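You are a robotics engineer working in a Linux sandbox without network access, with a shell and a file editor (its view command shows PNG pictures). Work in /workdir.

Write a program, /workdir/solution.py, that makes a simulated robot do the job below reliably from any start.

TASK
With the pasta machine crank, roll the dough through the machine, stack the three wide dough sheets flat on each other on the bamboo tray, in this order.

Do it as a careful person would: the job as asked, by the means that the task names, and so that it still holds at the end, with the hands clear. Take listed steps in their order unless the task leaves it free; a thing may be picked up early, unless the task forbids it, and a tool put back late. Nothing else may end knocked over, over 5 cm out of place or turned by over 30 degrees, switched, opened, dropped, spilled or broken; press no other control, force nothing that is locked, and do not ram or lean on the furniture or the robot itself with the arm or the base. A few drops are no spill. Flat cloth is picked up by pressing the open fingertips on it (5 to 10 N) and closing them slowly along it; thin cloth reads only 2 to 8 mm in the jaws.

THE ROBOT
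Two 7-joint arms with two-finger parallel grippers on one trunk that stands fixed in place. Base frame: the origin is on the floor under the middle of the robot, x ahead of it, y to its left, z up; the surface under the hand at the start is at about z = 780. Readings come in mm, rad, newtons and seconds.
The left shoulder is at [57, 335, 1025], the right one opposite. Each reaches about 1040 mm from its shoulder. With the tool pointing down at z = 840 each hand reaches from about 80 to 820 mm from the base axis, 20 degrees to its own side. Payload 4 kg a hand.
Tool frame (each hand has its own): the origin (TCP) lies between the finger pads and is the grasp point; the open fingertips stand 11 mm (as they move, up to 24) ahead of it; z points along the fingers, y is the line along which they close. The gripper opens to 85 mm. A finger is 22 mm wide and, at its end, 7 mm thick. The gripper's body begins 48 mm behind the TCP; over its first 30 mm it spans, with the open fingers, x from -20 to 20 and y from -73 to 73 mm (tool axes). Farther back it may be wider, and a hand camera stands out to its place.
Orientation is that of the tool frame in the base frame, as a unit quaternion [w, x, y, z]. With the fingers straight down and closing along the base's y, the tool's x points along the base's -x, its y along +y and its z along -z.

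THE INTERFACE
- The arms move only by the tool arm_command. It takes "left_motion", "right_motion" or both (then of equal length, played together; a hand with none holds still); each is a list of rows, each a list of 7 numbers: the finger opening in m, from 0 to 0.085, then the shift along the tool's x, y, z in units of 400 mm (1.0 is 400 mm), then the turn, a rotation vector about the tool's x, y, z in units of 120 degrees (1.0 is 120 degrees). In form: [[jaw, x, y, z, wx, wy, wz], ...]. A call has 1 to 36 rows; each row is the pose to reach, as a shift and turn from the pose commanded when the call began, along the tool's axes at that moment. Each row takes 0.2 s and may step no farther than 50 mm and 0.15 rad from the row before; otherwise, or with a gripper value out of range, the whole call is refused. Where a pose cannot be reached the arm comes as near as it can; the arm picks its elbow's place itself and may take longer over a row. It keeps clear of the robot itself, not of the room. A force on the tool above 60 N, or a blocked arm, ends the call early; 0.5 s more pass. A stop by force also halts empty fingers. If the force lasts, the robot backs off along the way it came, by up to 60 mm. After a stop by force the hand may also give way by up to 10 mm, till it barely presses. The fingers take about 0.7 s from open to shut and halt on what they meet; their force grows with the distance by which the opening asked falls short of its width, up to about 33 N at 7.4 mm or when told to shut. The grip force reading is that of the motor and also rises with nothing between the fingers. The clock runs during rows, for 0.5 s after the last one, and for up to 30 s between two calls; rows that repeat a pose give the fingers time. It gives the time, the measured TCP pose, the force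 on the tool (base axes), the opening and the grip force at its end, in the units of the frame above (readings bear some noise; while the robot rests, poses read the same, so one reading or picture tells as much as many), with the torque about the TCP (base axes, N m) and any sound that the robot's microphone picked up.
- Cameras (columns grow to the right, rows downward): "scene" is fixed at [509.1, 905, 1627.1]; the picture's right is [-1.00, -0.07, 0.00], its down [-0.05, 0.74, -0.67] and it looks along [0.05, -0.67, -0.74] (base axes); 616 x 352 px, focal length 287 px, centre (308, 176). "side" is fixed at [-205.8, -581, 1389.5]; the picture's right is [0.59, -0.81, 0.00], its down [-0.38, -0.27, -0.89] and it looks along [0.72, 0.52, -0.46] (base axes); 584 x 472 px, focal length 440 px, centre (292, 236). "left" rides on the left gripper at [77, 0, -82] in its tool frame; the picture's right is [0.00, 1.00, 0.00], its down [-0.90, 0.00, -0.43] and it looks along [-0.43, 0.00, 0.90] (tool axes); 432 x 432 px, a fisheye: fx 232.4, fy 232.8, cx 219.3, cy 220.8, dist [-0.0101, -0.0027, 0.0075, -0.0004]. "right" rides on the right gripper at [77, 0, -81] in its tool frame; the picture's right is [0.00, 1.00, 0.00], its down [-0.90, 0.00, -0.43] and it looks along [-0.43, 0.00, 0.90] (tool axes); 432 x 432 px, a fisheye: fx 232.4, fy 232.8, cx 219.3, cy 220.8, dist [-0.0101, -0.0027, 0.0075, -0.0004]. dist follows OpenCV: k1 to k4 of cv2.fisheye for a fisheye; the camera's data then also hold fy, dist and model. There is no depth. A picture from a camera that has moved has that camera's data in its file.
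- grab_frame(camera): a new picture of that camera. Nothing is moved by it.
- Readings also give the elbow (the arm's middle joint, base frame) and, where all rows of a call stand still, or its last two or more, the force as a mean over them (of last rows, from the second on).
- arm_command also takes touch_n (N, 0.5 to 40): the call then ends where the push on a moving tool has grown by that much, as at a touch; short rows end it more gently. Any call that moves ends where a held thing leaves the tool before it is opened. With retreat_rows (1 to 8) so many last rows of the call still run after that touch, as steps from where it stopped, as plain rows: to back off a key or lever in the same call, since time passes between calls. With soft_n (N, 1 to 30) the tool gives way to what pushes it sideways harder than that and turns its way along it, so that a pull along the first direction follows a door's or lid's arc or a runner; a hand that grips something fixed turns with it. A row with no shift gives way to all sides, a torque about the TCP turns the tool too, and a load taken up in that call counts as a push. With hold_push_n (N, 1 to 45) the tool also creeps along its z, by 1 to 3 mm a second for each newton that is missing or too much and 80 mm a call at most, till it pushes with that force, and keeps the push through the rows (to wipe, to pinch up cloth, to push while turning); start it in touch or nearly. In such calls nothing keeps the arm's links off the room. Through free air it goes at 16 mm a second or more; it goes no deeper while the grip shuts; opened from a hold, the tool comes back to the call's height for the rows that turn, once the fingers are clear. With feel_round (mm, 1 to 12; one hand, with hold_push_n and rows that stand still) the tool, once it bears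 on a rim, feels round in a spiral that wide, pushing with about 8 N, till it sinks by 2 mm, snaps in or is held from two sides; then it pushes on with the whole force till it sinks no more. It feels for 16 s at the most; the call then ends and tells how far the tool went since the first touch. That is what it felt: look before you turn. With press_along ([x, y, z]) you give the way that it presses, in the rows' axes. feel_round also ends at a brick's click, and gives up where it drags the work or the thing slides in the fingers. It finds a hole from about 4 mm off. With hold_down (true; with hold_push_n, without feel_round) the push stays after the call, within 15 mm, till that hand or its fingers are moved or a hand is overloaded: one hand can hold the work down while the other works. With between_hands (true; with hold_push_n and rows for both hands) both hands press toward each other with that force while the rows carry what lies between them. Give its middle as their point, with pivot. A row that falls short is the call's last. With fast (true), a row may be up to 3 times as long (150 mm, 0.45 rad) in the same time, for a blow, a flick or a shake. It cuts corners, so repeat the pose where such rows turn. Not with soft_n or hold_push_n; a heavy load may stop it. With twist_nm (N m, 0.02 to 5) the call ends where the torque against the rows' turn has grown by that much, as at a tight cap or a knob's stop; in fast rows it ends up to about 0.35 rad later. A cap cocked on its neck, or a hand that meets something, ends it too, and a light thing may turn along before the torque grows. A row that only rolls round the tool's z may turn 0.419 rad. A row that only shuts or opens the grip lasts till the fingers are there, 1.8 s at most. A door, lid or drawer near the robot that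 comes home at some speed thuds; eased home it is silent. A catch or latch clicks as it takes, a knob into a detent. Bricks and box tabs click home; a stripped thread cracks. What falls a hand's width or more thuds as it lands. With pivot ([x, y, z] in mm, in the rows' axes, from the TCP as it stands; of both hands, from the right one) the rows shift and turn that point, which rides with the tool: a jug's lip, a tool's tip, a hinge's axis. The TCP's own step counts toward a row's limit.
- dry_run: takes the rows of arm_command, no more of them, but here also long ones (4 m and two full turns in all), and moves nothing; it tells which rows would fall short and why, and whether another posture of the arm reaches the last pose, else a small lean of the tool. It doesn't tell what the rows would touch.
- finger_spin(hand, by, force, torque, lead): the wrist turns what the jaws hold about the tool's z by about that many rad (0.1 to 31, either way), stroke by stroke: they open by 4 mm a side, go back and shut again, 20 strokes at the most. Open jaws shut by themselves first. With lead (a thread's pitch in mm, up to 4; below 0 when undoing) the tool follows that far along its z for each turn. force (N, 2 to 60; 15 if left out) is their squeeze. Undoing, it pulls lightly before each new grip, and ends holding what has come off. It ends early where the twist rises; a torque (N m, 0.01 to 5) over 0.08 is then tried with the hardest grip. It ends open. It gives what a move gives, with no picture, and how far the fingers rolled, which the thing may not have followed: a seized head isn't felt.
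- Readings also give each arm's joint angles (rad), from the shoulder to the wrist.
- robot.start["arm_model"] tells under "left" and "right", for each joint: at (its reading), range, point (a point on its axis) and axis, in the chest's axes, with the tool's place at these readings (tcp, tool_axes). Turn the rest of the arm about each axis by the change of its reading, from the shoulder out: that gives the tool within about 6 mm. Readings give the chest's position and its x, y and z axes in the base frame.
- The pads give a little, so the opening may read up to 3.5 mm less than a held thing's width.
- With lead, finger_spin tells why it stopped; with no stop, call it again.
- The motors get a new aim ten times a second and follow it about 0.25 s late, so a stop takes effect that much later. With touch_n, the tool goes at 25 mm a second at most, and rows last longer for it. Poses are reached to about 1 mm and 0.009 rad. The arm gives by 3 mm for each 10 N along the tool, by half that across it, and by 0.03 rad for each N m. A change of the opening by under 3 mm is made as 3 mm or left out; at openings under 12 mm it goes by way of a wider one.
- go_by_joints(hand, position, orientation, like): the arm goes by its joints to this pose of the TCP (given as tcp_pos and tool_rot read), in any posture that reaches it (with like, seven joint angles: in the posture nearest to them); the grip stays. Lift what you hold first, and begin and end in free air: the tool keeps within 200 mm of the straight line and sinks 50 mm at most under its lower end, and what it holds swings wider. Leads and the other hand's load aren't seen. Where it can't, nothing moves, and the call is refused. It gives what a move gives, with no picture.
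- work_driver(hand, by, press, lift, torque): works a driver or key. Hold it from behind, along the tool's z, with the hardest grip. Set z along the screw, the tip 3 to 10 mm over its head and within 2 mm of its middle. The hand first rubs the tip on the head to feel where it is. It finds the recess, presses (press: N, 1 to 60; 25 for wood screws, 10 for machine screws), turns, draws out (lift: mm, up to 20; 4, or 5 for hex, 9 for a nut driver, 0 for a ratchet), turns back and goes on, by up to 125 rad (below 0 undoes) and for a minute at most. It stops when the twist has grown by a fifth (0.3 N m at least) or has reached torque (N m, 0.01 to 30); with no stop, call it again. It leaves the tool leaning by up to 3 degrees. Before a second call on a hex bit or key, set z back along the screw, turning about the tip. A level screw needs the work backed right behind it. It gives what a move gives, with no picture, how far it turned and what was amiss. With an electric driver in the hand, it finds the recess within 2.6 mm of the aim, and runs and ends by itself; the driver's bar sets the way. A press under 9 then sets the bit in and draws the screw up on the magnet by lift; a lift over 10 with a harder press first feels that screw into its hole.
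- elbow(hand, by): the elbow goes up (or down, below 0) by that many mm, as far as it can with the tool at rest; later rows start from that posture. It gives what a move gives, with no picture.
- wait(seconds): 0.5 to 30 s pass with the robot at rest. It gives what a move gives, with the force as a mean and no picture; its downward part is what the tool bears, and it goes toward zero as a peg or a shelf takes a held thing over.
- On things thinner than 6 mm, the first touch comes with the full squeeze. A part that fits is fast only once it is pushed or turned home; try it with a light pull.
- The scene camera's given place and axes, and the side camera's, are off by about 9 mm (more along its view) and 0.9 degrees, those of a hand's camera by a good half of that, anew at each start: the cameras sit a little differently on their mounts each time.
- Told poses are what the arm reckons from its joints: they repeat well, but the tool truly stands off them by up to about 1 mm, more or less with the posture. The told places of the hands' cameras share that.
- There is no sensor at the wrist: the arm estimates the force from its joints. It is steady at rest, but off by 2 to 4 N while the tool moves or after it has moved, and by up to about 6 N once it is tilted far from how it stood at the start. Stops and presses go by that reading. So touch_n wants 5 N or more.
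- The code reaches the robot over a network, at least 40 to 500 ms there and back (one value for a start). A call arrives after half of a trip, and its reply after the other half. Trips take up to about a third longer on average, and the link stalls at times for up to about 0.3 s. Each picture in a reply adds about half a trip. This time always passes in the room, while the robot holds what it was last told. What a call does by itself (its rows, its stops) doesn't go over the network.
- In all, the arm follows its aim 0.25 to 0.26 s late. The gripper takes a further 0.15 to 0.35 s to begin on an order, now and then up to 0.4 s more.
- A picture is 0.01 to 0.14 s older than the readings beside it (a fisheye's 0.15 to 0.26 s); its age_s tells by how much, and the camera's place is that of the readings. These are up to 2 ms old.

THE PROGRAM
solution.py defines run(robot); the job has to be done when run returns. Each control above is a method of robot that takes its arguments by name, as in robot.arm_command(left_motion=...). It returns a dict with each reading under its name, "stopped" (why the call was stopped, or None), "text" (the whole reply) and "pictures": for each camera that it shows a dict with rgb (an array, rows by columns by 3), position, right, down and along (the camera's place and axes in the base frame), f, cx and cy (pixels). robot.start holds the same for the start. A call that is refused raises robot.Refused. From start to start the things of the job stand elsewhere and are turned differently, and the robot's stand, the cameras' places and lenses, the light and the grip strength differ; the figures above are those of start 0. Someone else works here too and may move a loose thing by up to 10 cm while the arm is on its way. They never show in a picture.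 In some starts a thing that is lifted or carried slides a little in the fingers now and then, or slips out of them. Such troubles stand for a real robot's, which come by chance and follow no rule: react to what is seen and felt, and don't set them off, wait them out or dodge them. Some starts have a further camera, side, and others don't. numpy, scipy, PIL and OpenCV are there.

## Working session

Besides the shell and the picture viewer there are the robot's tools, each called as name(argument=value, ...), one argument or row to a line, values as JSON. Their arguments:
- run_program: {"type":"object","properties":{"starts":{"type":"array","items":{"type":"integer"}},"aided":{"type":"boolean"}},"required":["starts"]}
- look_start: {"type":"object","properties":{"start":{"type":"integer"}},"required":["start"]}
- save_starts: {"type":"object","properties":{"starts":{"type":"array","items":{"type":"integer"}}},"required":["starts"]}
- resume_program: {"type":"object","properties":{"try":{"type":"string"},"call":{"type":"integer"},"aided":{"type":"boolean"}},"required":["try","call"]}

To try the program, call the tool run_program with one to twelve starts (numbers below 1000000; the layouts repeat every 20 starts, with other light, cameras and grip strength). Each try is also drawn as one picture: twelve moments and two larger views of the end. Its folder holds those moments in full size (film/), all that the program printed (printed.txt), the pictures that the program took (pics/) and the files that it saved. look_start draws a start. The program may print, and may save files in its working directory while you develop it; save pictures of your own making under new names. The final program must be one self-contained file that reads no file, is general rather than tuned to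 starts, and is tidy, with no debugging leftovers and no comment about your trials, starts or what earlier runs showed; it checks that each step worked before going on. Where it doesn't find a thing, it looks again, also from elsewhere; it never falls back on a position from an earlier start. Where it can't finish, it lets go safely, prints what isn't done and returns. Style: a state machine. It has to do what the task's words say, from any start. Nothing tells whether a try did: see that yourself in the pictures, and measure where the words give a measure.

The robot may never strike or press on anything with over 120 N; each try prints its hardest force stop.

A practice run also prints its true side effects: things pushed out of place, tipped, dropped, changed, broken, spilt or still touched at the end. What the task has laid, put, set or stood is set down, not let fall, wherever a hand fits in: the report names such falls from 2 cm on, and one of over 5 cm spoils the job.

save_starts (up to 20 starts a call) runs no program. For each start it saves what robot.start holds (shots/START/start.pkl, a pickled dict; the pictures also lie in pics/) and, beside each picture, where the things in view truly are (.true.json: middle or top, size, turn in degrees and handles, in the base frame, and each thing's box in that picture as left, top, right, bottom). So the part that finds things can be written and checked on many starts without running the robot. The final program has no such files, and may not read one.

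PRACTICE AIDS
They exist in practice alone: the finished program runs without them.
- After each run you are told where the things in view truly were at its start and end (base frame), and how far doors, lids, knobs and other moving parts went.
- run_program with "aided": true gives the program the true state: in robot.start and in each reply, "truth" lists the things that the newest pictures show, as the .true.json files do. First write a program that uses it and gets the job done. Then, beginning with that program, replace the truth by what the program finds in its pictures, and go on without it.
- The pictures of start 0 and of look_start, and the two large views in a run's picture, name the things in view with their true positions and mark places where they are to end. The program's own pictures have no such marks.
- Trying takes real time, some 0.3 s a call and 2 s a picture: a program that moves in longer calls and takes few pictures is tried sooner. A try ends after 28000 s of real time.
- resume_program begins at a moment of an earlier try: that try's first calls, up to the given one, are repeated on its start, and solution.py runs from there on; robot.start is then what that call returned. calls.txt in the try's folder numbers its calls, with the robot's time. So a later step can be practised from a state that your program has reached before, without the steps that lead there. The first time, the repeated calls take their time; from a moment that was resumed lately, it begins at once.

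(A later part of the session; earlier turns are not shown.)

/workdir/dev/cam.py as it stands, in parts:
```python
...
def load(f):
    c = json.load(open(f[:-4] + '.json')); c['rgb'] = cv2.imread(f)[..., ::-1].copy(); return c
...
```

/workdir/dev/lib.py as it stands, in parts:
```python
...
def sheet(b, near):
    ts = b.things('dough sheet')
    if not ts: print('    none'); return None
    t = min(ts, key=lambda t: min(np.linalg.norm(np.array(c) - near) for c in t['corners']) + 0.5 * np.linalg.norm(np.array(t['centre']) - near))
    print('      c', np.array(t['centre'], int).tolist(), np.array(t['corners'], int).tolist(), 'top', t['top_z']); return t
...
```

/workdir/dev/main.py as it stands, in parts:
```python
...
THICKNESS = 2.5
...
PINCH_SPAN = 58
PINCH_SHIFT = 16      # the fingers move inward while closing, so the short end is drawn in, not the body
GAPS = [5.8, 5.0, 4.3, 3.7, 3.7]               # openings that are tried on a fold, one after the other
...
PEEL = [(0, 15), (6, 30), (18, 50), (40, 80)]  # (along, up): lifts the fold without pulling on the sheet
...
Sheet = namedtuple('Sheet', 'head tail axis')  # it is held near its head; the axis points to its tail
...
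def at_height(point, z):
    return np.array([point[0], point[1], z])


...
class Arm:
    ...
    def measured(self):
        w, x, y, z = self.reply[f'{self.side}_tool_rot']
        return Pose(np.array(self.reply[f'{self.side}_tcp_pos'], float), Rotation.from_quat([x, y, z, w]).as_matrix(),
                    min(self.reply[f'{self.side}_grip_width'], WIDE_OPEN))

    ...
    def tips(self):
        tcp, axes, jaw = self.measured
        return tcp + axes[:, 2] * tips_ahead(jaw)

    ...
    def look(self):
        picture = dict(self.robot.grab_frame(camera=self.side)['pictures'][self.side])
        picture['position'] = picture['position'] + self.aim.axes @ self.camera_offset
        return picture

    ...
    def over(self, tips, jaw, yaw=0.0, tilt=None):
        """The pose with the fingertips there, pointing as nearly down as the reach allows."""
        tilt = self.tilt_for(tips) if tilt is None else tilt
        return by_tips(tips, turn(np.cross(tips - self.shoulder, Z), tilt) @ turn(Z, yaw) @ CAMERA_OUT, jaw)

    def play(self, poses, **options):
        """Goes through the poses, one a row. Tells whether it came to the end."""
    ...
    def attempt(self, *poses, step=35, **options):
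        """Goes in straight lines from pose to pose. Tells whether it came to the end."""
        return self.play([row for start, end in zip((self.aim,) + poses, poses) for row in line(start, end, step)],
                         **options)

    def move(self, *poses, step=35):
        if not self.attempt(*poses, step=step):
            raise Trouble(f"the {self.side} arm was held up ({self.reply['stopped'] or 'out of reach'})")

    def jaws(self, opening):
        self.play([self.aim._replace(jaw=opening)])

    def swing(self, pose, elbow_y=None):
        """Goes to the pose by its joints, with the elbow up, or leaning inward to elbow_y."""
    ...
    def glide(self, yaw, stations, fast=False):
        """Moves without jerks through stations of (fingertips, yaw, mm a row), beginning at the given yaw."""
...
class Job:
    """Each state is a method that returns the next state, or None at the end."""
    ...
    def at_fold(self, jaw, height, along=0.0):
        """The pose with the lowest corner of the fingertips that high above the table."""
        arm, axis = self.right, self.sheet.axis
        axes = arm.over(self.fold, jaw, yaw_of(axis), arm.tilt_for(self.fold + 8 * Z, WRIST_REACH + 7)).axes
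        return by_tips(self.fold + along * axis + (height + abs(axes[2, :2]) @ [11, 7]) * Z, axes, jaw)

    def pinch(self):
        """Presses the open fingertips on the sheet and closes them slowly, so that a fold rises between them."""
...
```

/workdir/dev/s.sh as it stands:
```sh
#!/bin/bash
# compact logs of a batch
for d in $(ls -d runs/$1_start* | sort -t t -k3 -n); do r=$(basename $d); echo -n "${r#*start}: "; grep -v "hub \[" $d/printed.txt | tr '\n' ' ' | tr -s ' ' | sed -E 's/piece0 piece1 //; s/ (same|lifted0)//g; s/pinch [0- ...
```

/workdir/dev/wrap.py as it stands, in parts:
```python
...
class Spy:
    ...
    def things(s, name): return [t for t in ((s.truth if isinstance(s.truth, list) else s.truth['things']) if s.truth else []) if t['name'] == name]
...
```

run_program(
  starts=[121,165,172,175,135],
  aided=true,
)

```text
start 121: the program ran to its end; ended at 72 s after 46 calls; force stops 0; side effects: none; picture: runs/051_start121/film.png
truly, at the start (base frame, mm): pasta machine crank middle [503.0, -495.0, 871.0], turned to -0.0 degrees (shut 0.0, open 360.0); flattened dough piece middle [532.0, -547.0, 901.0]; dough sheet middle [804.0, -276.0, 782.0]; dough sheet middle [740.0, -286.0, 782.0]; dough sheet middle [676.0, -285.0, 782.0]; bamboo tray middle [636.0, 440.0, 796.0], turned -83.0 degrees; dough lump middle [616.0, 74.0, 827.0]; floury dough bowl middle [608.0, 58.0, 827.0], turned -90.0 degrees; purple spatula middle [522.0, -296.0, 784.0], turned -151.0 degrees; plain roller middle [566.0, -548.0, 880.0], turned to -0.0 degrees (shut 0.0, open 360.0); dough ball middle [797.0, 105.0, 797.0]; rested dough strip middle [778.0, 315.0, 791.0], its own corners [[694.0, 323.0, 791.0], [697.0, 295.0, 791.0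], [862.0, 308.0, 790.0], [860.0, 337.0, 791.0]], 100% lying open; dough ball middle [811.0, 57.0, 797.0]; thickness dial middle [668.0, -536.0, 880.0], turned to 45.0 degrees (shut 0.0, open 270.0); left wide noodle roller middle [563.0, -600.0, 887.0], turned to 0.0 degrees (shut 0.0, open 360.0); rested dough strip middle [785.0, 354.0, 791.0], its own corners [[709.0, 359.0, 791.0], [713.0, 333.0, 790.0], [860.0, 350.0, 790.0], [857.0, 376.0, 790.0]], 100% lying open
truly, at the end (base frame, mm): pasta machine crank middle [503.0, -495.0, 871.0], turned to -0.0 degrees (shut 0.0, open 360.0); flattened dough piece middle [532.0, -547.0, 901.0]; dough sheet middle [772.0, -270.0, 783.0]; dough sheet middle [707.0, -284.0, 785.0]; dough sheet middle [654.0, -274.0, 782.0]; bamboo tray middle [636.0, 440.0, 796.0], turned -83.0 degrees; purple spatula middle [522.0, -296.0, 784.0], turned -149.0 degrees; thickness dial middle [668.0, -536.0, 880.0], turned to 45.0 degrees (shut 0.0, open 270.0); dough lump middle [616.0, 74.0, 827.0]; dough ball middle [864.0, -93.0, 795.0]; floury dough bowl middle [608.0, 58.0, 827.0], turned -90.0 degrees; baking powder tub middle [750.0, -585.0, 835.0], turned 100.0 degrees; margarine lid middle [865.0, -563.0, 866.0], turned -65.0 degrees; margarine tub middle [865.0, -563.0, 826.0], turned -65.0 degrees; baking powder lid middle [750.0, -585.0, 884.0], turned 100.0 degrees; dough ball middle [910.0, -85.0, 795.0]
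truly, parts that move: pasta machine crank turns from 0 (shut) to 360 (open) degrees: -0 at the start, -0 to -0 on the way, -0 at the end; plain roller turns from 0 (shut) to 360 (open) degrees: -0 at the start, -0 to -0 on the way, -0 at the end; thickness dial turns from 0 (shut) to 270 (open) degrees: 45 at the start, 45 to 45 on the way, 45 at the end; left wide noodle roller turns from 0 (shut) to 360 (open) degrees: 0 at the start, 0 to 0 on the way, 0 at the end; right wide noodle roller turns from 0 (shut) to 360 (open) degrees: 0 at the start, 0 to 0 on the way, 0 at the end; left fine noodle roller turns from 0 (shut) to 360 (open) degrees: 0 at the start, 0 to 0 on the way, 0 at the end

start 165: the program ran to its end; ended at 28 s after 16 calls; force stops 0; side effects: dough sheet is still touched; picture: runs/051_start165/film.png
truly, at the start (base frame, mm): pasta machine crank middle [503.0, -595.0, 871.0], turned to -0.0 degrees (shut 0.0, open 360.0); flattened dough piece middle [532.0, -647.0, 901.0]; dough sheet middle [804.0, -376.0, 782.0]; dough sheet middle [740.0, -386.0, 782.0]; dough sheet middle [676.0, -385.0, 782.0]; bamboo tray middle [678.0, 338.0, 796.0], turned -87.0 degrees; dough lump middle [616.0, -26.0, 827.0]; floury dough bowl middle [608.0, -42.0, 827.0], turned -90.0 degrees; purple spatula middle [522.0, -396.0, 784.0], turned -151.0 degrees; plain roller middle [566.0, -648.0, 880.0], turned to -0.0 degrees (shut 0.0, open 360.0); dough ball middle [797.0, 5.0, 797.0]; left wide noodle roller middle [563.0, -700.0, 887.0], turned to 0.0 degrees (shut 0.0, open 360.0); thickness dial middle [668.0, -636.0, 880.0], turned to 45.0 degrees (shut 0.0, open 270.0)
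truly, at the end (base frame, mm): pasta machine crank middle [503.0, -595.0, 871.0], turned to -0.0 degrees (shut 0.0, open 360.0); flattened dough piece middle [532.0, -647.0, 901.0]; dough sheet middle [804.0, -376.0, 782.0]; dough sheet middle [740.0, -386.0, 782.0]; dough sheet middle [644.0, -382.0, 803.0]; bamboo tray middle [678.0, 338.0, 796.0], turned -87.0 degrees; purple spatula middle [522.0, -396.0, 784.0], turned -147.0 degrees; thickness dial middle [668.0, -636.0, 880.0], turned to 45.0 degrees (shut 0.0, open 270.0); plain roller middle [566.0, -648.0, 880.0], turned to -0.0 degrees (shut 0.0, open 360.0); pepper packet middle [813.0, -626.0, 820.0]; left wide noodle roller middle [563.0, -700.0, 887.0], turned to 0.0 degrees (shut 0.0, open 360.0); baking powder tub middle [750.0, -685.0, 835.0], turned 100.0 degrees; dough lump middle [616.0, -26.0, 827.0]; baking powder lid middle [750.0, -685.0, 884.0], turned 100.0 degrees; floury dough bowl middle [608.0, -42.0, 827.0], turned -90.0 degrees; right wide noodle roller middle [562.0, -717.0, 887.0], turned to 0.0 degrees (shut 0.0, open 360.0)
truly, parts that move: pasta machine crank turns from 0 (shut) to 360 (open) degrees: -0 at the start, -0 to -0 on the way, -0 at the end; plain roller turns from 0 (shut) to 360 (open) degrees: -0 at the start, -0 to -0 on the way, -0 at the end; left wide noodle roller turns from 0 (shut) to 360 (open) degrees: 0 at the start, 0 to 0 on the way, 0 at the end; thickness dial turns from 0 (shut) to 270 (open) degrees: 45 at the start, 45 to 45 on the way, 45 at the end; right wide noodle roller turns from 0 (shut) to 360 (open) degrees: 0 at the start, 0 to 0 on the way, 0 at the end

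start 172: the program ran to its end; ended at 75 s after 46 calls; force stops 0; side effects: none; picture: runs/051_start172/film.png
truly, at the start (base frame, mm): pasta machine crank middle [503.0, -495.0, 871.0], turned to -0.0 degrees (shut 0.0, open 360.0); flattened dough piece middle [532.0, -547.0, 901.0]; dough sheet middle [804.0, -276.0, 782.0]; dough sheet middle [740.0, -286.0, 782.0]; dough sheet middle [676.0, -285.0, 782.0]; bamboo tray middle [695.0, 449.0, 796.0], turned -97.0 degrees; purple spatula middle [522.0, -296.0, 784.0], turned -151.0 degrees; dough lump middle [616.0, 74.0, 827.0]; floury dough bowl middle [608.0, 58.0, 827.0], turned -90.0 degrees; plain roller middle [566.0, -548.0, 880.0], turned to -0.0 degrees (shut 0.0, open 360.0)
truly, at the end (base frame, mm): pasta machine crank middle [503.0, -495.0, 871.0], turned to -0.0 degrees (shut 0.0, open 360.0); flattened dough piece middle [532.0, -547.0, 901.0]; dough sheet middle [773.0, -272.0, 798.0]; dough sheet middle [717.0, -283.0, 783.0]; dough sheet middle [656.0, -272.0, 782.0]; bamboo tray middle [695.0, 449.0, 796.0], turned -97.0 degrees; purple spatula middle [522.0, -296.0, 784.0], turned -149.0 degrees; thickness dial middle [668.0, -536.0, 880.0], turned to 45.0 degrees (shut 0.0, open 270.0); dough ball middle [864.0, -93.0, 795.0]; dough ball middle [910.0, -85.0, 795.0]; baking powder tub middle [750.0, -585.0, 835.0], turned 100.0 degrees; margarine lid middle [865.0, -563.0, 866.0], turned -65.0 degrees; margarine tub middle [865.0, -563.0, 826.0], turned -65.0 degrees; baking powder lid middle [750.0, -585.0, 884.0], turned 100.0 degrees; blue plastic basin middle [814.0, -586.0, 829.0], turned -90.0 degrees; dough ball middle [862.0, -39.0, 795.0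]
truly, parts that move: pasta machine crank turns from 0 (shut) to 360 (open) degrees: -0 at the start, -0 to -0 on the way, -0 at the end; plain roller turns from 0 (shut) to 360 (open) degrees: -0 at the start, -0 to -0 on the way, -0 at the end; thickness dial turns from 0 (shut) to 270 (open) degrees: 45 at the start, 45 to 45 on the way, 45 at the end; right wide noodle roller turns from 0 (shut) to 360 (open) degrees: 0 at the start, 0 to 0 on the way, 0 at the end; left fine noodle roller turns from 0 (shut) to 360 (open) degrees: 0 at the start, 0 to 0 on the way, 0 at the end; right fine noodle roller turns from 0 (shut) to 360 (open) degrees: 0 at the start, 0 to 0 on the way, 0 at the end

start 175: the program ran to its end; ended at 53 s after 31 calls; force stops 0; side effects: dough sheet is still touched; picture: runs/051_start175/film.png
truly, at the start (base frame, mm): pasta machine crank middle [503.0, -495.0, 871.0], turned to -0.0 degrees (shut 0.0, open 360.0); flattened dough piece middle [532.0, -547.0, 901.0]; dough sheet middle [804.0, -276.0, 782.0]; dough sheet middle [740.0, -286.0, 782.0]; dough sheet middle [676.0, -285.0, 782.0]; bamboo tray middle [723.0, 479.0, 796.0], turned -90.0 degrees; purple spatula middle [522.0, -296.0, 784.0], turned -151.0 degrees; dough lump middle [616.0, 74.0, 827.0]; floury dough bowl middle [608.0, 58.0, 827.0], turned -90.0 degrees; plain roller middle [566.0, -548.0, 880.0], turned to -0.0 degrees (shut 0.0, open 360.0)
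truly, at the end (base frame, mm): pasta machine crank middle [503.0, -495.0, 871.0], turned to -0.0 degrees (shut 0.0, open 360.0); flattened dough piece middle [532.0, -547.0, 901.0]; dough sheet middle [804.0, -276.0, 782.0]; dough sheet middle [709.0, -281.0, 806.0]; dough sheet middle [651.0, -269.0, 782.0]; bamboo tray middle [723.0, 479.0, 796.0], turned -90.0 degrees; purple spatula middle [523.0, -297.0, 784.0], turned -145.0 degrees; thickness dial middle [668.0, -536.0, 880.0], turned to 45.0 degrees (shut 0.0, open 270.0); plain roller middle [566.0, -548.0, 880.0], turned to -0.0 degrees (shut 0.0, open 360.0); baking powder tub middle [750.0, -585.0, 835.0], turned 100.0 degrees; baking powder lid middle [750.0, -585.0, 884.0], turned 100.0 degrees; dough ball middle [864.0, -93.0, 795.0]; blue plastic basin middle [814.0, -586.0, 829.0], turned -90.0 degrees; margarine lid middle [865.0, -563.0, 866.0], turned -65.0 degrees; margarine tub middle [865.0, -563.0, 826.0], turned -65.0 degrees; left wide noodle roller middle [563.0, -600.0, 887.0], turned to 0.0 degrees (shut 0.0, open 360.0)
truly, parts that move: pasta machine crank turns from 0 (shut) to 360 (open) degrees: -0 at the start, -0 to -0 on the way, -0 at the end; plain roller turns from 0 (shut) to 360 (open) degrees: -0 at the start, -0 to -0 on the way, -0 at the end; thickness dial turns from 0 (shut) to 270 (open) degrees: 45 at the start, 45 to 45 on the way, 45 at the end; left wide noodle roller turns from 0 (shut) to 360 (open) degrees: 0 at the start, 0 to 0 on the way, 0 at the end; right wide noodle roller turns from 0 (shut) to 360 (open) degrees: 0 at the start, 0 to 0 on the way, 0 at the end; left fine noodle roller turns from 0 (shut) to 360 (open) degrees: 0 at the start, 0 to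 0 on the way, 0 at the end; right fine noodle roller turns from 0 (shut) to 360 (open) degrees: 0 at the start, 0 to 0 on the way, 0 at the end

start 135: the program ran to its end; ended at 39 s after 16 calls; force stops 0; side effects: dough sheet is still touched; picture: runs/051_start135/film.png
truly, at the start (base frame, mm): pasta machine crank middle [503.0, -495.0, 871.0], turned to -0.0 degrees (shut 0.0, open 360.0); flattened dough piece middle [532.0, -547.0, 901.0]; dough sheet middle [804.0, -276.0, 782.0]; dough sheet middle [740.0, -285.0, 782.0]; dough sheet middle [676.0, -285.0, 782.0]; bamboo tray middle [723.0, 479.0, 796.0], turned -90.0 degrees; dough lump middle [616.0, 74.0, 827.0]; floury dough bowl middle [608.0, 58.0, 827.0], turned -90.0 degrees; purple spatula middle [522.0, -296.0, 784.0], turned -151.0 degrees; plain roller middle [566.0, -548.0, 880.0], turned to -0.0 degrees (shut 0.0, open 360.0)
truly, at the end (base frame, mm): pasta machine crank middle [503.0, -495.0, 871.0], turned to -0.0 degrees (shut 0.0, open 360.0); flattened dough piece middle [532.0, -547.0, 901.0]; dough sheet middle [804.0, -276.0, 782.0]; dough sheet middle [740.0, -285.0, 782.0]; dough sheet middle [642.0, -285.0, 804.0]; bamboo tray middle [723.0, 479.0, 796.0], turned -90.0 degrees; purple spatula middle [522.0, -296.0, 784.0], turned -148.0 degrees; thickness dial middle [668.0, -536.0, 880.0], turned to 45.0 degrees (shut 0.0, open 270.0); plain roller middle [566.0, -548.0, 880.0], turned to -0.0 degrees (shut 0.0, open 360.0); baking powder tub middle [750.0, -585.0, 835.0], turned 100.0 degrees; baking powder lid middle [750.0, -585.0, 884.0], turned 100.0 degrees; dough lump middle [616.0, 74.0, 827.0]; floury dough bowl middle [608.0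, 58.0, 827.0], turned -90.0 degrees; blue plastic basin middle [814.0, -586.0, 829.0], turned -90.0 degrees; dough ball middle [864.0, -93.0, 795.0]; margarine lid middle [865.0, -562.0, 866.0], turned -65.0 degrees
truly, parts that move: pasta machine crank turns from 0 (shut) to 360 (open) degrees: -0 at the start, -0 to -0 on the way, -0 at the end; plain roller turns from 0 (shut) to 360 (open) degrees: -0 at the start, -0 to -0 on the way, -0 at the end; thickness dial turns from 0 (shut) to 270 (open) degrees: 45 at the start, 45 to 45 on the way, 45 at the end; right wide noodle roller turns from 0 (shut) to 360 (open) degrees: 0 at the start, 0 to 0 on the way, 0 at the end; left fine noodle roller turns from 0 (shut) to 360 (open) degrees: 0 at the start, 0 to 0 on the way, 0 at the end; right fine noodle roller turns from 0 (shut) to 360 (open) degrees: 0 at the start, 0 to 0 on the way, 0 at the end
```

```bash
cd /workdir && cp dev/main.py solution.py; for r in runs/051_*; do echo -n $r; tr -s ' \n' < $r/printed.txt | cut -c1-500; done
```

```text
runs/051_start121
gap9 F4.8 h1.7 2.9/6.0 moved [ 0. -1.] top 18.0 
gap13 F4.9 h1.7 4.1/4.7 moved [-30. -6.] top 23.0 
gap20 F3.8 h2.2 0.3/40.6 moved [-32. -6.] top 21.0 
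runs/051_start135
gap20 F2.8 h2.3 2.9/4.3 moved [-30. -3.] top 59.0 STUCK
 
runs/051_start165
gap13 F4.0 h1.8 0.7/21.9 moved [-28. -2.] top 57.0 STUCK
 
runs/051_start172
gap20 F2.3 h1.4 3.2/3.3 moved [0. 0.] top 18.0 
gap9 F5.0 h0.5 2.9/5.4 moved [-20. -2.] top 22.0 
gap13 F2.3 h1.2 0.4/31.0 moved [-29. 3.] top 61.0 STUCK
 
runs/051_start175
gap9 F1.1 h0.1 3.1/3.6 moved [0. 0.] top 16.0 
gap13 F2.0 h0.2 0.7/31.6 moved [-29. 0.] top 60.0 STUCK
 
```

```bash
cd /workdir && cat > dev/e23.py <<'E'

def run(robot):
    try: run_(robot)
    except Exception: print(traceback.format_exc()[-600:])
    print(' ' * 2500)
def run_(robot):
    robot = Spy(robot); j = Job(robot); a = j.right; Arm.jaws = _jaws; T0 = time.time()
    n = int(robot.start['left_tcp_pos'][1])
    xs = sorted(t['centre'][0] for t in robot.things('dough sheet')); a.swing(a.over(np.array([600, -330, 1000.]), 85))
    has = 'right_grip_width' in robot.grab_frame(camera='scene'); print('grab has readings', has)
    def sample():
        if has: return robot.grab_frame(camera='scene')
        a.play([a.aim]); return a.reply
    def trace(gap, dur=2.6):
        t0 = robot.t; s = 1 if trace.n % 2 else -1; trace.n += 1
        a.play([a.aim._replace(jaw=gap)], left_motion=[[0.085, s * 0.02, 0, 0, 0, 0, 0]]); r = a.reply; print(f'\n [{gap}]', end=' '); last = None
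        while True:
            cur = (r['right_grip_width'], r['right_grasp_force']); end = r['time'] - t0 > dur
            if end or last is None or abs(cur[0] - last[0]) > 0.25 or abs(cur[1] - last[1]) > 0.7: print(f"{r['time']-t0:.1f}:{cur[0]}/{cur[1]}", end=' '); last = cur
            if end: break
            r = sample()
        return cur
    trace.n = 0
    for i, gaps in enumerate(((5.8, 5.0, 4.3, 3.5), (7, 6, 4.5, 0), (4.0, 3.0, 2.0, 0))):
        S = lambda: min(robot.things('dough sheet'), key=lambda t: abs(t['centre'][0] - xs[i]))
        c = np.array(S()['corners']); c = c[np.argsort(c[:, 1])]
        head = at_height(c[:2].mean(0) - 5 * Y, 780); j.sheet = Sheet(head, head + 190 * Y, Y); j.fold = head + 58 * Y
        j.pinch(); print(f'\npinch {a.measured.jaw}/{a.squeeze}', end=' ')
        if (i + n) % 2: a.move(j.at_fold(8, 7), step=3)
        print(f'{a.measured.jaw}/{a.squeeze} F{a.reply["right_wrist_force"][2]} h{a.tips[2]-780:.1f}', end='')
        for g in gaps:
            a.jaws(12.5)
            if trace(g)[1] > 12: break
        a.jaws(24); a.move(a.over(j.fold + 55 * Z, 24), step=12); a.look()
        if S()['top_z'] > 822: print('STUCK'); return
E
cat dev/main.py dev/wrap.py dev/e23.py > solution.py
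```

```text
(no output)
```

run_program(
  starts=[121,165,172,166],
  aided=true,
)

```text
start 121: the program ran to its end; ended at 65 s after 50 calls; force stops 0; side effects: none; picture: runs/052_start121/film.png
truly, at the start (base frame, mm): pasta machine crank middle [503.0, -495.0, 871.0], turned to -0.0 degrees (shut 0.0, open 360.0); flattened dough piece middle [532.0, -547.0, 901.0]; dough sheet middle [804.0, -276.0, 782.0]; dough sheet middle [740.0, -286.0, 782.0]; dough sheet middle [676.0, -285.0, 782.0]; bamboo tray middle [636.0, 440.0, 796.0], turned -83.0 degrees; dough lump middle [616.0, 74.0, 827.0]; floury dough bowl middle [608.0, 58.0, 827.0], turned -90.0 degrees; purple spatula middle [522.0, -296.0, 784.0], turned -151.0 degrees; plain roller middle [566.0, -548.0, 880.0], turned to -0.0 degrees (shut 0.0, open 360.0); dough ball middle [797.0, 105.0, 797.0]; rested dough strip middle [778.0, 315.0, 791.0], its own corners [[694.0, 323.0, 791.0], [697.0, 295.0, 791.0], [862.0, 308.0, 790.0], [860.0, 337.0, 791.0]], 100% lying open; dough ball middle [811.0, 57.0, 797.0]; thickness dial middle [668.0, -536.0, 880.0], turned to 45.0 degrees (shut 0.0, open 270.0); left wide noodle roller middle [563.0, -600.0, 887.0], turned to 0.0 degrees (shut 0.0, open 360.0); rested dough strip middle [785.0, 354.0, 791.0], its own corners [[709.0, 359.0, 791.0], [713.0, 333.0, 790.0], [860.0, 350.0, 790.0], [857.0, 376.0, 790.0]], 100% lying open
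truly, at the end (base frame, mm): pasta machine crank middle [503.0, -495.0, 871.0], turned to -0.0 degrees (shut 0.0, open 360.0); flattened dough piece middle [532.0, -547.0, 901.0]; dough sheet middle [804.0, -276.0, 782.0]; dough sheet middle [743.0, -274.0, 808.0]; dough sheet middle [673.0, -279.0, 782.0]; bamboo tray middle [636.0, 440.0, 796.0], turned -83.0 degrees; purple spatula middle [522.0, -296.0, 784.0], turned -151.0 degrees; thickness dial middle [668.0, -536.0, 880.0], turned to 45.0 degrees (shut 0.0, open 270.0); dough lump middle [616.0, 74.0, 827.0]; floury dough bowl middle [608.0, 58.0, 827.0], turned -90.0 degrees; dough ball middle [864.0, -93.0, 795.0]; baking powder tub middle [750.0, -585.0, 835.0], turned 100.0 degrees; baking powder lid middle [750.0, -585.0, 884.0], turned 100.0 degrees; margarine lid middle [865.0, -563.0, 866.0], turned -65.0 degrees; margarine tub middle [865.0, -563.0, 826.0], turned -65.0 degrees; blue plastic basin middle [814.0, -586.0, 829.0], turned -90.0 degrees
truly, parts that move: pasta machine crank turns from 0 (shut) to 360 (open) degrees: -0 at the start, -0 to -0 on the way, -0 at the end; plain roller turns from 0 (shut) to 360 (open) degrees: -0 at the start, -0 to -0 on the way, -0 at the end; thickness dial turns from 0 (shut) to 270 (open) degrees: 45 at the start, 45 to 45 on the way, 45 at the end; left wide noodle roller turns from 0 (shut) to 360 (open) degrees: 0 at the start, 0 to 0 on the way, 0 at the end; right wide noodle roller turns from 0 (shut) to 360 (open) degrees: 0 at the start, 0 to 0 on the way, 0 at the end; left fine noodle roller turns from 0 (shut) to 360 (open) degrees: 0 at the start, 0 to 0 on the way, 0 at the end

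start 165: the program ran to its end; ended at 94 s after 77 calls; force stops 0; side effects: none; picture: runs/052_start165/film.png
truly, at the start (base frame, mm): pasta machine crank middle [503.0, -595.0, 871.0], turned to -0.0 degrees (shut 0.0, open 360.0); flattened dough piece middle [532.0, -647.0, 901.0]; dough sheet middle [804.0, -376.0, 782.0]; dough sheet middle [740.0, -386.0, 782.0]; dough sheet middle [676.0, -385.0, 782.0]; bamboo tray middle [678.0, 338.0, 796.0], turned -87.0 degrees; dough lump middle [616.0, -26.0, 827.0]; floury dough bowl middle [608.0, -42.0, 827.0], turned -90.0 degrees; purple spatula middle [522.0, -396.0, 784.0], turned -151.0 degrees; plain roller middle [566.0, -648.0, 880.0], turned to -0.0 degrees (shut 0.0, open 360.0); dough ball middle [797.0, 5.0, 797.0]; left wide noodle roller middle [563.0, -700.0, 887.0], turned to 0.0 degrees (shut 0.0, open 360.0); thickness dial middle [668.0, -636.0, 880.0], turned to 45.0 degrees (shut 0.0, open 270.0)
truly, at the end (base frame, mm): pasta machine crank middle [503.0, -595.0, 871.0], turned to -0.0 degrees (shut 0.0, open 360.0); flattened dough piece middle [532.0, -647.0, 901.0]; dough sheet middle [805.0, -374.0, 782.0]; dough sheet middle [739.0, -379.0, 783.0]; dough sheet middle [673.0, -378.0, 783.0]; bamboo tray middle [678.0, 338.0, 796.0], turned -87.0 degrees; pepper packet middle [813.0, -626.0, 820.0]; dough ball middle [864.0, -193.0, 795.0]; dough ball middle [910.0, -185.0, 795.0]; margarine lid middle [865.0, -663.0, 866.0], turned -65.0 degrees; margarine tub middle [865.0, -663.0, 826.0], turned -65.0 degrees; thickness dial middle [668.0, -636.0, 880.0], turned to 45.0 degrees (shut 0.0, open 270.0); purple spatula middle [522.0, -396.0, 784.0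], turned -151.0 degrees; blue plastic basin middle [814.0, -686.0, 829.0], turned -90.0 degrees; baking powder tub middle [750.0, -685.0, 835.0], turned 100.0 degrees; dough ball middle [862.0, -139.0, 795.0]
truly, parts that move: pasta machine crank turns from 0 (shut) to 360 (open) degrees: -0 at the start, -0 to -0 on the way, -0 at the end; plain roller turns from 0 (shut) to 360 (open) degrees: -0 at the start, -0 to -0 on the way, -0 at the end; left wide noodle roller turns from 0 (shut) to 360 (open) degrees: 0 at the start, 0 to 0 on the way, 0 at the end; thickness dial turns from 0 (shut) to 270 (open) degrees: 45 at the start, 45 to 45 on the way, 45 at the end

start 172: the program ran to its end; ended at 97 s after 76 calls; force stops 0; side effects: none; picture: runs/052_start172/film.png
truly, at the start (base frame, mm): pasta machine crank middle [503.0, -495.0, 871.0], turned to -0.0 degrees (shut 0.0, open 360.0); flattened dough piece middle [532.0, -547.0, 901.0]; dough sheet middle [804.0, -276.0, 782.0]; dough sheet middle [740.0, -286.0, 782.0]; dough sheet middle [676.0, -285.0, 782.0]; bamboo tray middle [695.0, 449.0, 796.0], turned -97.0 degrees; purple spatula middle [522.0, -296.0, 784.0], turned -151.0 degrees; dough lump middle [616.0, 74.0, 827.0]; floury dough bowl middle [608.0, 58.0, 827.0], turned -90.0 degrees; plain roller middle [566.0, -548.0, 880.0], turned to -0.0 degrees (shut 0.0, open 360.0)
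truly, at the end (base frame, mm): pasta machine crank middle [503.0, -495.0, 871.0], turned to -0.0 degrees (shut 0.0, open 360.0); flattened dough piece middle [532.0, -547.0, 901.0]; dough sheet middle [817.0, -271.0, 814.0]; dough sheet middle [739.0, -275.0, 783.0]; dough sheet middle [673.0, -278.0, 782.0]; bamboo tray middle [695.0, 449.0, 796.0], turned -97.0 degrees; dough ball middle [864.0, -93.0, 795.0]; dough ball middle [910.0, -85.0, 795.0]; margarine lid middle [865.0, -563.0, 866.0], turned -65.0 degrees; margarine tub middle [865.0, -563.0, 826.0], turned -65.0 degrees; thickness dial middle [668.0, -536.0, 880.0], turned to 45.0 degrees (shut 0.0, open 270.0); purple spatula middle [522.0, -296.0, 784.0], turned -151.0 degrees; blue plastic basin middle [814.0, -586.0, 829.0], turned -90.0 degrees; baking powder tub middle [750.0, -585.0, 835.0], turned 100.0 degrees; baking powder lid middle [750.0, -585.0, 884.0], turned 100.0 degrees; dough ball middle [862.0, -39.0, 795.0]
truly, parts that move: pasta machine crank turns from 0 (shut) to 360 (open) degrees: -0 at the start, -0 to -0 on the way, -0 at the end; plain roller turns from 0 (shut) to 360 (open) degrees: -0 at the start, -0 to -0 on the way, -0 at the end; thickness dial turns from 0 (shut) to 270 (open) degrees: 45 at the start, 45 to 45 on the way, 45 at the end; right wide noodle roller turns from 0 (shut) to 360 (open) degrees: 0 at the start, 0 to 0 on the way, 0 at the end; left fine noodle roller turns from 0 (shut) to 360 (open) degrees: 0 at the start, 0 to 0 on the way, 0 at the end; right fine noodle roller turns from 0 (shut) to 360 (open) degrees: 0 at the start, 0 to 0 on the way, 0 at the end

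start 166: the program ran to its end; ended at 92 s after 75 calls; force stops 0; side effects: none; picture: runs/052_start166/film.png
truly, at the start (base frame, mm): pasta machine crank middle [503.0, -495.0, 871.0], turned to -0.0 degrees (shut 0.0, open 360.0); flattened dough piece middle [532.0, -547.0, 901.0]; dough sheet middle [804.0, -276.0, 782.0]; dough sheet middle [740.0, -286.0, 782.0]; dough sheet middle [676.0, -285.0, 782.0]; bamboo tray middle [599.0, 461.0, 796.0], turned -89.0 degrees; purple spatula middle [522.0, -296.0, 784.0], turned -151.0 degrees; dough lump middle [616.0, 74.0, 827.0]; floury dough bowl middle [608.0, 58.0, 827.0], turned -90.0 degrees; plain roller middle [566.0, -548.0, 880.0], turned to -0.0 degrees (shut 0.0, open 360.0); thickness dial middle [668.0, -536.0, 880.0], turned to 45.0 degrees (shut 0.0, open 270.0); left wide noodle roller middle [563.0, -600.0, 887.0], turned to 0.0 degrees (shut 0.0, open 360.0); right wide noodle roller middle [562.0, -617.0, 887.0], turned to 0.0 degrees (shut 0.0, open 360.0); left fine noodle roller middle [561.0, -635.0, 887.0], turned to 0.0 degrees (shut 0.0, open 360.0)
truly, at the end (base frame, mm): pasta machine crank middle [503.0, -495.0, 871.0], turned to -0.0 degrees (shut 0.0, open 360.0); flattened dough piece middle [532.0, -547.0, 901.0]; dough sheet middle [806.0, -273.0, 782.0]; dough sheet middle [739.0, -279.0, 783.0]; dough sheet middle [674.0, -279.0, 782.0]; bamboo tray middle [599.0, 461.0, 796.0], turned -89.0 degrees; dough ball middle [864.0, -93.0, 795.0]; dough ball middle [910.0, -85.0, 795.0]; margarine lid middle [865.0, -563.0, 866.0], turned -65.0 degrees; margarine tub middle [865.0, -563.0, 826.0], turned -65.0 degrees; thickness dial middle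 [668.0, -536.0, 880.0], turned to 45.0 degrees (shut 0.0, open 270.0); purple spatula middle [522.0, -296.0, 784.0], turned -151.0 degrees; blue plastic basin middle [814.0, -586.0, 829.0], turned -90.0 degrees; baking powder tub middle [750.0, -585.0, 835.0], turned 100.0 degrees; baking powder lid middle [750.0, -585.0, 884.0], turned 100.0 degrees; dough ball middle [862.0, -39.0, 795.0]
truly, parts that move: pasta machine crank turns from 0 (shut) to 360 (open) degrees: -0 at the start, -0 to -0 on the way, -0 at the end; plain roller turns from 0 (shut) to 360 (open) degrees: -0 at the start, -0 to -0 on the way, -0 at the end; thickness dial turns from 0 (shut) to 270 (open) degrees: 45 at the start, 45 to 45 on the way, 45 at the end; left wide noodle roller turns from 0 (shut) to 360 (open) degrees: 0 at the start, 0 to 0 on the way, 0 at the end; right wide noodle roller turns from 0 (shut) to 360 (open) degrees: 0 at the start, 0 to 0 on the way, 0 at the end; left fine noodle roller turns from 0 (shut) to 360 (open) degrees: 0 at the start, 0 to 0 on the way, 0 at the end
```

```bash
cd /workdir && cp dev/main.py solution.py; for r in runs/052_*; do tr -s ' \n' < $r/printed.txt | cut -c1-500; done
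```

```text
grab has readings False
pinch 5.5/1.0 5.5/1.0 F3.5 h2.0
 [5.8] 1.4:4.1/3.1 2.9:3.5/1.9 
 [5.0] 1.3:4.1/2.0 2.8:4.1/1.9 
 [4.3] 1.3:3.2/4.3 3.0:3.2/3.4 
 [3.5] 1.2:3.2/4.2 2.8:3.2/4.0 
pinch 6.4/1.6 6.1/1.2 F0.2 h2.7
 [7] 1.3:6.4/0.3 2.9:6.4/0.3 
 [6] 1.5:6.4/0.3 3.0:6.4/0.3 
 [4.5] 1.3:4.9/0.0 2.6:4.1/0.2 
 [0] 1.4:0.3/41.1 2.2:0.3/40.2 2.9:0.3/40.6 STUCK
 
grab has readings False
pinch 6.3/0.6 5.9/0.0 F0.0 h4.0
 [5.8] 1.2:5.3/0.0 << row 1 the held thing left the tool; t>> 1.8:5.6/0.1 2.6:5.6/0.3 
 [5.0] 1.2:4.0/0.2 << row 1 the held thing left the tool; t>> 1.8:4.3/0.2 2.6:4.3/0.4 
 [4.3] 1.3:1.7/15.7 << row 1 the held thing left the tool; t>> 1.8:4.0/0.2 2.6:4.0/0.3 
 [3.5] 1.3:3.6/0.3 << row 1 the held thing left the tool; t>> 3.4:3.6/0.1 
pinch 6.9/0.7 6.9/0.7 F3.8 h1.8
 [7] 1.3:5.0/3.5 2.0:5.0/2.6 2.8:5.0/3.3 
 [6] 1.4:5.3/0.1 3.0:5.3/0.5 
 [4.5] 1.2:3.6/3.6 2.8:3.6/3.4 
 [0] 1.2:4.0/2.5 2.8:4.0/2.4 
pinch 7.3/1.0 7.3/0.6 F1.4 h3.2
 [4.0] 1.3:3.6/2.4 2.1:3.3/2.3 2.9:3.3/2.3 
 [3.0] 1.3:3.3/1.4 2.9:3.3/0.7 
 [2.0] 1.2:2.6/1.5 2.8:2.6/2.0 
 [0] 1.6:0.3/21.6 3.1:0.3/21.0 
grab has readings False
pinch 7.2/0.9 7.2/0.9 F1.7 h1.6
 [5.8] 1.3:4.8/1.8 2.8:4.8/1.5 
 [5.0] 1.2:4.5/2.4 2.0:4.0/2.7 2.7:4.0/2.1 
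 [4.3] 1.2:3.5/3.4 2.7:3.5/3.0 
 [3.5] 1.3:4.5/0.0 2.5:3.5/0.0 3.3:3.5/0.7 
pinch 8.0/0.8 8.0/0.1 F-0.6 h2.1
 [7] 1.2:6.4/1.2 2.7:6.4/1.1 
 [6] 1.3:6.1/1.3 2.8:6.1/1.4 
 [4.5] 1.2:4.8/2.8 2.1:4.8/1.8 2.8:4.8/2.0 
 [0] 1.2:1.3/21.3 2.7:1.3/21.6 
pinch 7.2/0.9 7.2/0.9 F4.1 h1.6
 [4.0] 1.2:4.0/4.6 2.0:3.5/4.1 2.7:3.5/3.6 
 [3.0] 1.2:4.0/2.1 2.8:4.0/2.6 
 [2.0] 1.3:3.5/3.0 2.8:3.5/2.9 
 [0] 1.5:1.3/22.1 3.0:0.8/22.4 
grab has readings False
pinch 6.8/0.9 6.8/0.3 F-0.5 h2.7
 [5.8] 1.4:5.6/0.2 3.0:5.6/0.9 
 [5.0] 1.3:5.6/0.9 3.0:5.6/1.0 
 [4.3] 1.3:2.9/0.1 << row 1 the held thing left the tool; t>> 1.9:4.4/0.6 2.7:4.4/0.3 
 [3.5] 1.4:3.6/1.2 3.1:3.6/1.2 
pinch 6.4/1.4 6.4/1.4 F3.8 h0.9
 [7] 1.3:5.6/2.1 2.1:5.2/2.5 2.9:5.2/2.1 
 [6] 1.3:4.0/4.8 3.0:4.0/4.0 
 [4.5] 1.4:3.6/5.6 3.0:3.6/5.4 
 [0] 1.3:4.0/3.6 3.0:4.0/3.9 
pinch 6.4/0.8 6.4/0.2 F0.2 h1.7
 [4.0] 1.3:1.2/18.6 << row 1 the held thing left the tool; t>> 1.9:4.4/0.5 2.8:4.4/0.3 
 [3.0] 1.3:3.6/1.4 2.9:3.6/1.0 
 [2.0] 1.3:2.3/4.5 2.9:2.3/3.9 
 [0] 1.3:0.8/30.2 2.9:0.8/29.8 STUCK
 
```

```bash
cd /workdir; python3 - <<'E'
import json,glob
f=sorted(glob.glob('shots/*/pics/*scene*.true.json')+glob.glob('shots/*/*scene*.true.json'))[0]
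T=json.load(open(f)); T=T if isinstance(T,list) else T['things']
for t in T:
    if t['name'] in('dough sheet','rested dough strip'): print({k:v for k,v in t.items()})
E
bash dev/s.sh 037 | grep -o "che top[0-9]* \[[^]]*\]" | tr '\n' ' ' | sed 's/che //g' | tr -s ' '
```

```text
{'name': 'dough sheet', 'centre': [804.0, -276.0, 782.0], 'corners': [[832.0, -367.0, 782.0], [824.0, -171.0, 782.0], [779.0, -185.0, 781.0], [774.0, -359.0, 782.0]], 'top_z': 783.0, 'box': [252, 101, 269, 125]}
{'name': 'dough sheet', 'centre': [740.0, -286.0, 782.0], 'corners': [[766.0, -372.0, 781.0], [767.0, -182.0, 781.0], [723.0, -180.0, 781.0], [708.0, -372.0, 781.0]], 'top_z': 783.0, 'box': [265, 100, 282, 125]}
{'name': 'dough sheet', 'centre': [676.0, -285.0, 782.0], 'corners': [[703.0, -182.0, 781.0], [649.0, -191.0, 781.0], [636.0, -373.0, 782.0], [702.0, -380.0, 781.0]], 'top_z': 783.0, 'box': [278, 100, 296, 125]}
```

```bash
cd /workdir && cat > dev/e28.py <<'E'

def run(robot):
    try: run_(robot)
    except Exception: print(traceback.format_exc()[-600:])
    print(' ' * 2500)
def run_(robot):
    robot = Spy(robot); j = Job(robot); a = j.right; Arm.jaws = _jaws; T0 = time.time()
    rng = np.random.default_rng(int(robot.start['pictures']['scene']['rgb'].sum())); n = rng.integers(100)
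    xs = sorted(t['centre'][0] for t in robot.things('dough sheet')); a.swing(a.over(np.array([600, -330, 1000.]), 85))
    wg = lambda: f'{a.measured.jaw}/{a.squeeze}'
    Fz = lambda: f'F{a.reply["right_wrist_force"][2]:.0f}'
    globals()['yaw_of'] = lambda d: 0.0
    def pinch(end=8, push=6, span=PINCH_SPAN, shift=PINCH_SHIFT, rows=15):
        axis = j.sheet.axis
        def fingers(jaw, height): return j.at_fold(jaw, height, -shift * (jaw - end) / (span - end))
        hover = a.over(j.fold - shift * axis + 45 * Z, span)
        a.move(hover, hover); a.move(fingers(span, 7), step=20)
        a.attempt(fingers(span, -6), step=2, touch_n=5)
        height = a.measured.tcp[2] - fingers(span, 0).tcp[2]; print(f'{height:.1f}', Fz(), end=' ')
        a.play([fingers(jaw, height) for jaw in np.linspace(span, end, rows + 1)[1:]], hold_push_n=push, press_along=(-a.aim.axes[2]).tolist())
        print(f'h{a.tips[2]-780:.1f}', Fz(), wg(), end=' ')
    def close(gap, wide=6.5):
        t0 = robot.t; a.jaws(gap + wide); t1 = robot.t; a.jaws(gap); print(f'[{gap}]{wg()}:{robot.t-t1:.1f}', end=' ')
    def keep():
        if a.squeeze > 1.2 and a.measured.jaw < 5.3:
            a.play([a.aim._replace(jaw=max(a.measured.jaw - 0.6, THICKNESS))] * 4)
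            return 0.9 < a.squeeze < 8 and a.measured.jaw > 1.9
    def grip(gaps, wide=6.5):
        for gap in gaps:
            close(gap, wide)
            if keep(): return
    def up(d): a.play([a.aim._replace(tcp=a.aim.tcp + d * Z)] * 2); print(Fz(), end=' ')
    for sgn in (1, -1):
        for i in range(3):
            S = lambda: min(robot.things('dough sheet'), key=lambda t: abs(t['centre'][0] - xs[i]))
            c = np.array(S()['corners']); c = c[np.argsort(sgn * c[:, 1])]; ax = sgn * Y
            head = at_height(c[:2].mean(0) - (rng.uniform(3, 9) if sgn > 0 else rng.uniform(-6, 4)) * ax, 780); head[0] = (head[0] + S()['centre'][0]) / 2 + rng.uniform(-2, 2)
            j.sheet = Sheet(head, head + 190 * ax, ax); j.fold = head + 58 * ax
            v = (n + i + (sgn < 0) * SKEW) % NV; print(f'\nV{v} {"ht"[sgn<0]}{i}', end=' ')
            variant(v, j, a, pinch, grip, keep, up, Fz)
            peel = [(j.fold + k * ax + z * Z, 0, 18) for k, z in PEEL]
            ok = a.glide(0, peel); print('|', wg(), f'd{a.measured.tcp[2]-a.aim.tcp[2]:.1f}', end=' ')
            p = a.aim; ok = ok and a.play([p._replace(tcp=p.tcp + d * (Z + ax)) for d in (15, 25, 25, 25, 25, 25, 15, 0)]); print(wg(), end=' ')
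            if not ok or S()['top_z'] < 840: ok = False; print('LOST', end=' ')
            a.glide(0, peel[2:0:-1] + ([(j.fold + 11 * Z, 0, 18)] if ok else []))
            a.jaws(20); a.move(a.over(j.fold + 55 * Z + 8 * ax, 20), step=12)
            if S()['top_z'] > 822:
                print('STUCK', end=' '); a.jaws(60); a.look()
                if not unhook(j, a, S): return
            if time.time() - T0 > 1500: return
def unhook(j, a, S):
    for k in range(2):
        a.jaws(20); a.move(j.at_fold(20, 12), step=10); a.attempt(j.at_fold(20, -4), step=2, touch_n=5); h = a.tips[2] - 780
        a.play([j.at_fold(w, h) for w in np.linspace(20, 70, 11)[1:]], hold_push_n=4, press_along=(-a.aim.axes[2]).tolist())
        a.move(a.over(j.fold + 55 * Z, 70), step=12)
        if S()['top_z'] < 822: print('freed', k, end=' '); return True
E
cat > dev/v28.py <<'E'
NV, SKEW = 4, 3
def variant(v, j, a, pinch, grip, keep, up, Fz):
    if v == 0: pinch(); a.play([j.at_fold(8, 3.5)] * 2); print(Fz(), end=' '); grip(GAPS)
    if v == 1: pinch(); up(0); grip([7, 6.2, 5.5, 4.5])
    if v == 2: pinch(push=4); up(0); grip([6.4, 5.6, 4.8, 4])
    if v == 3:
        pinch(end=6)
        if not keep(): grip([6.2, 5.5, 4.5])
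E
cat dev/main.py dev/wrap.py dev/e28.py dev/v28.py > solution.py
```

```text
(no output)
```

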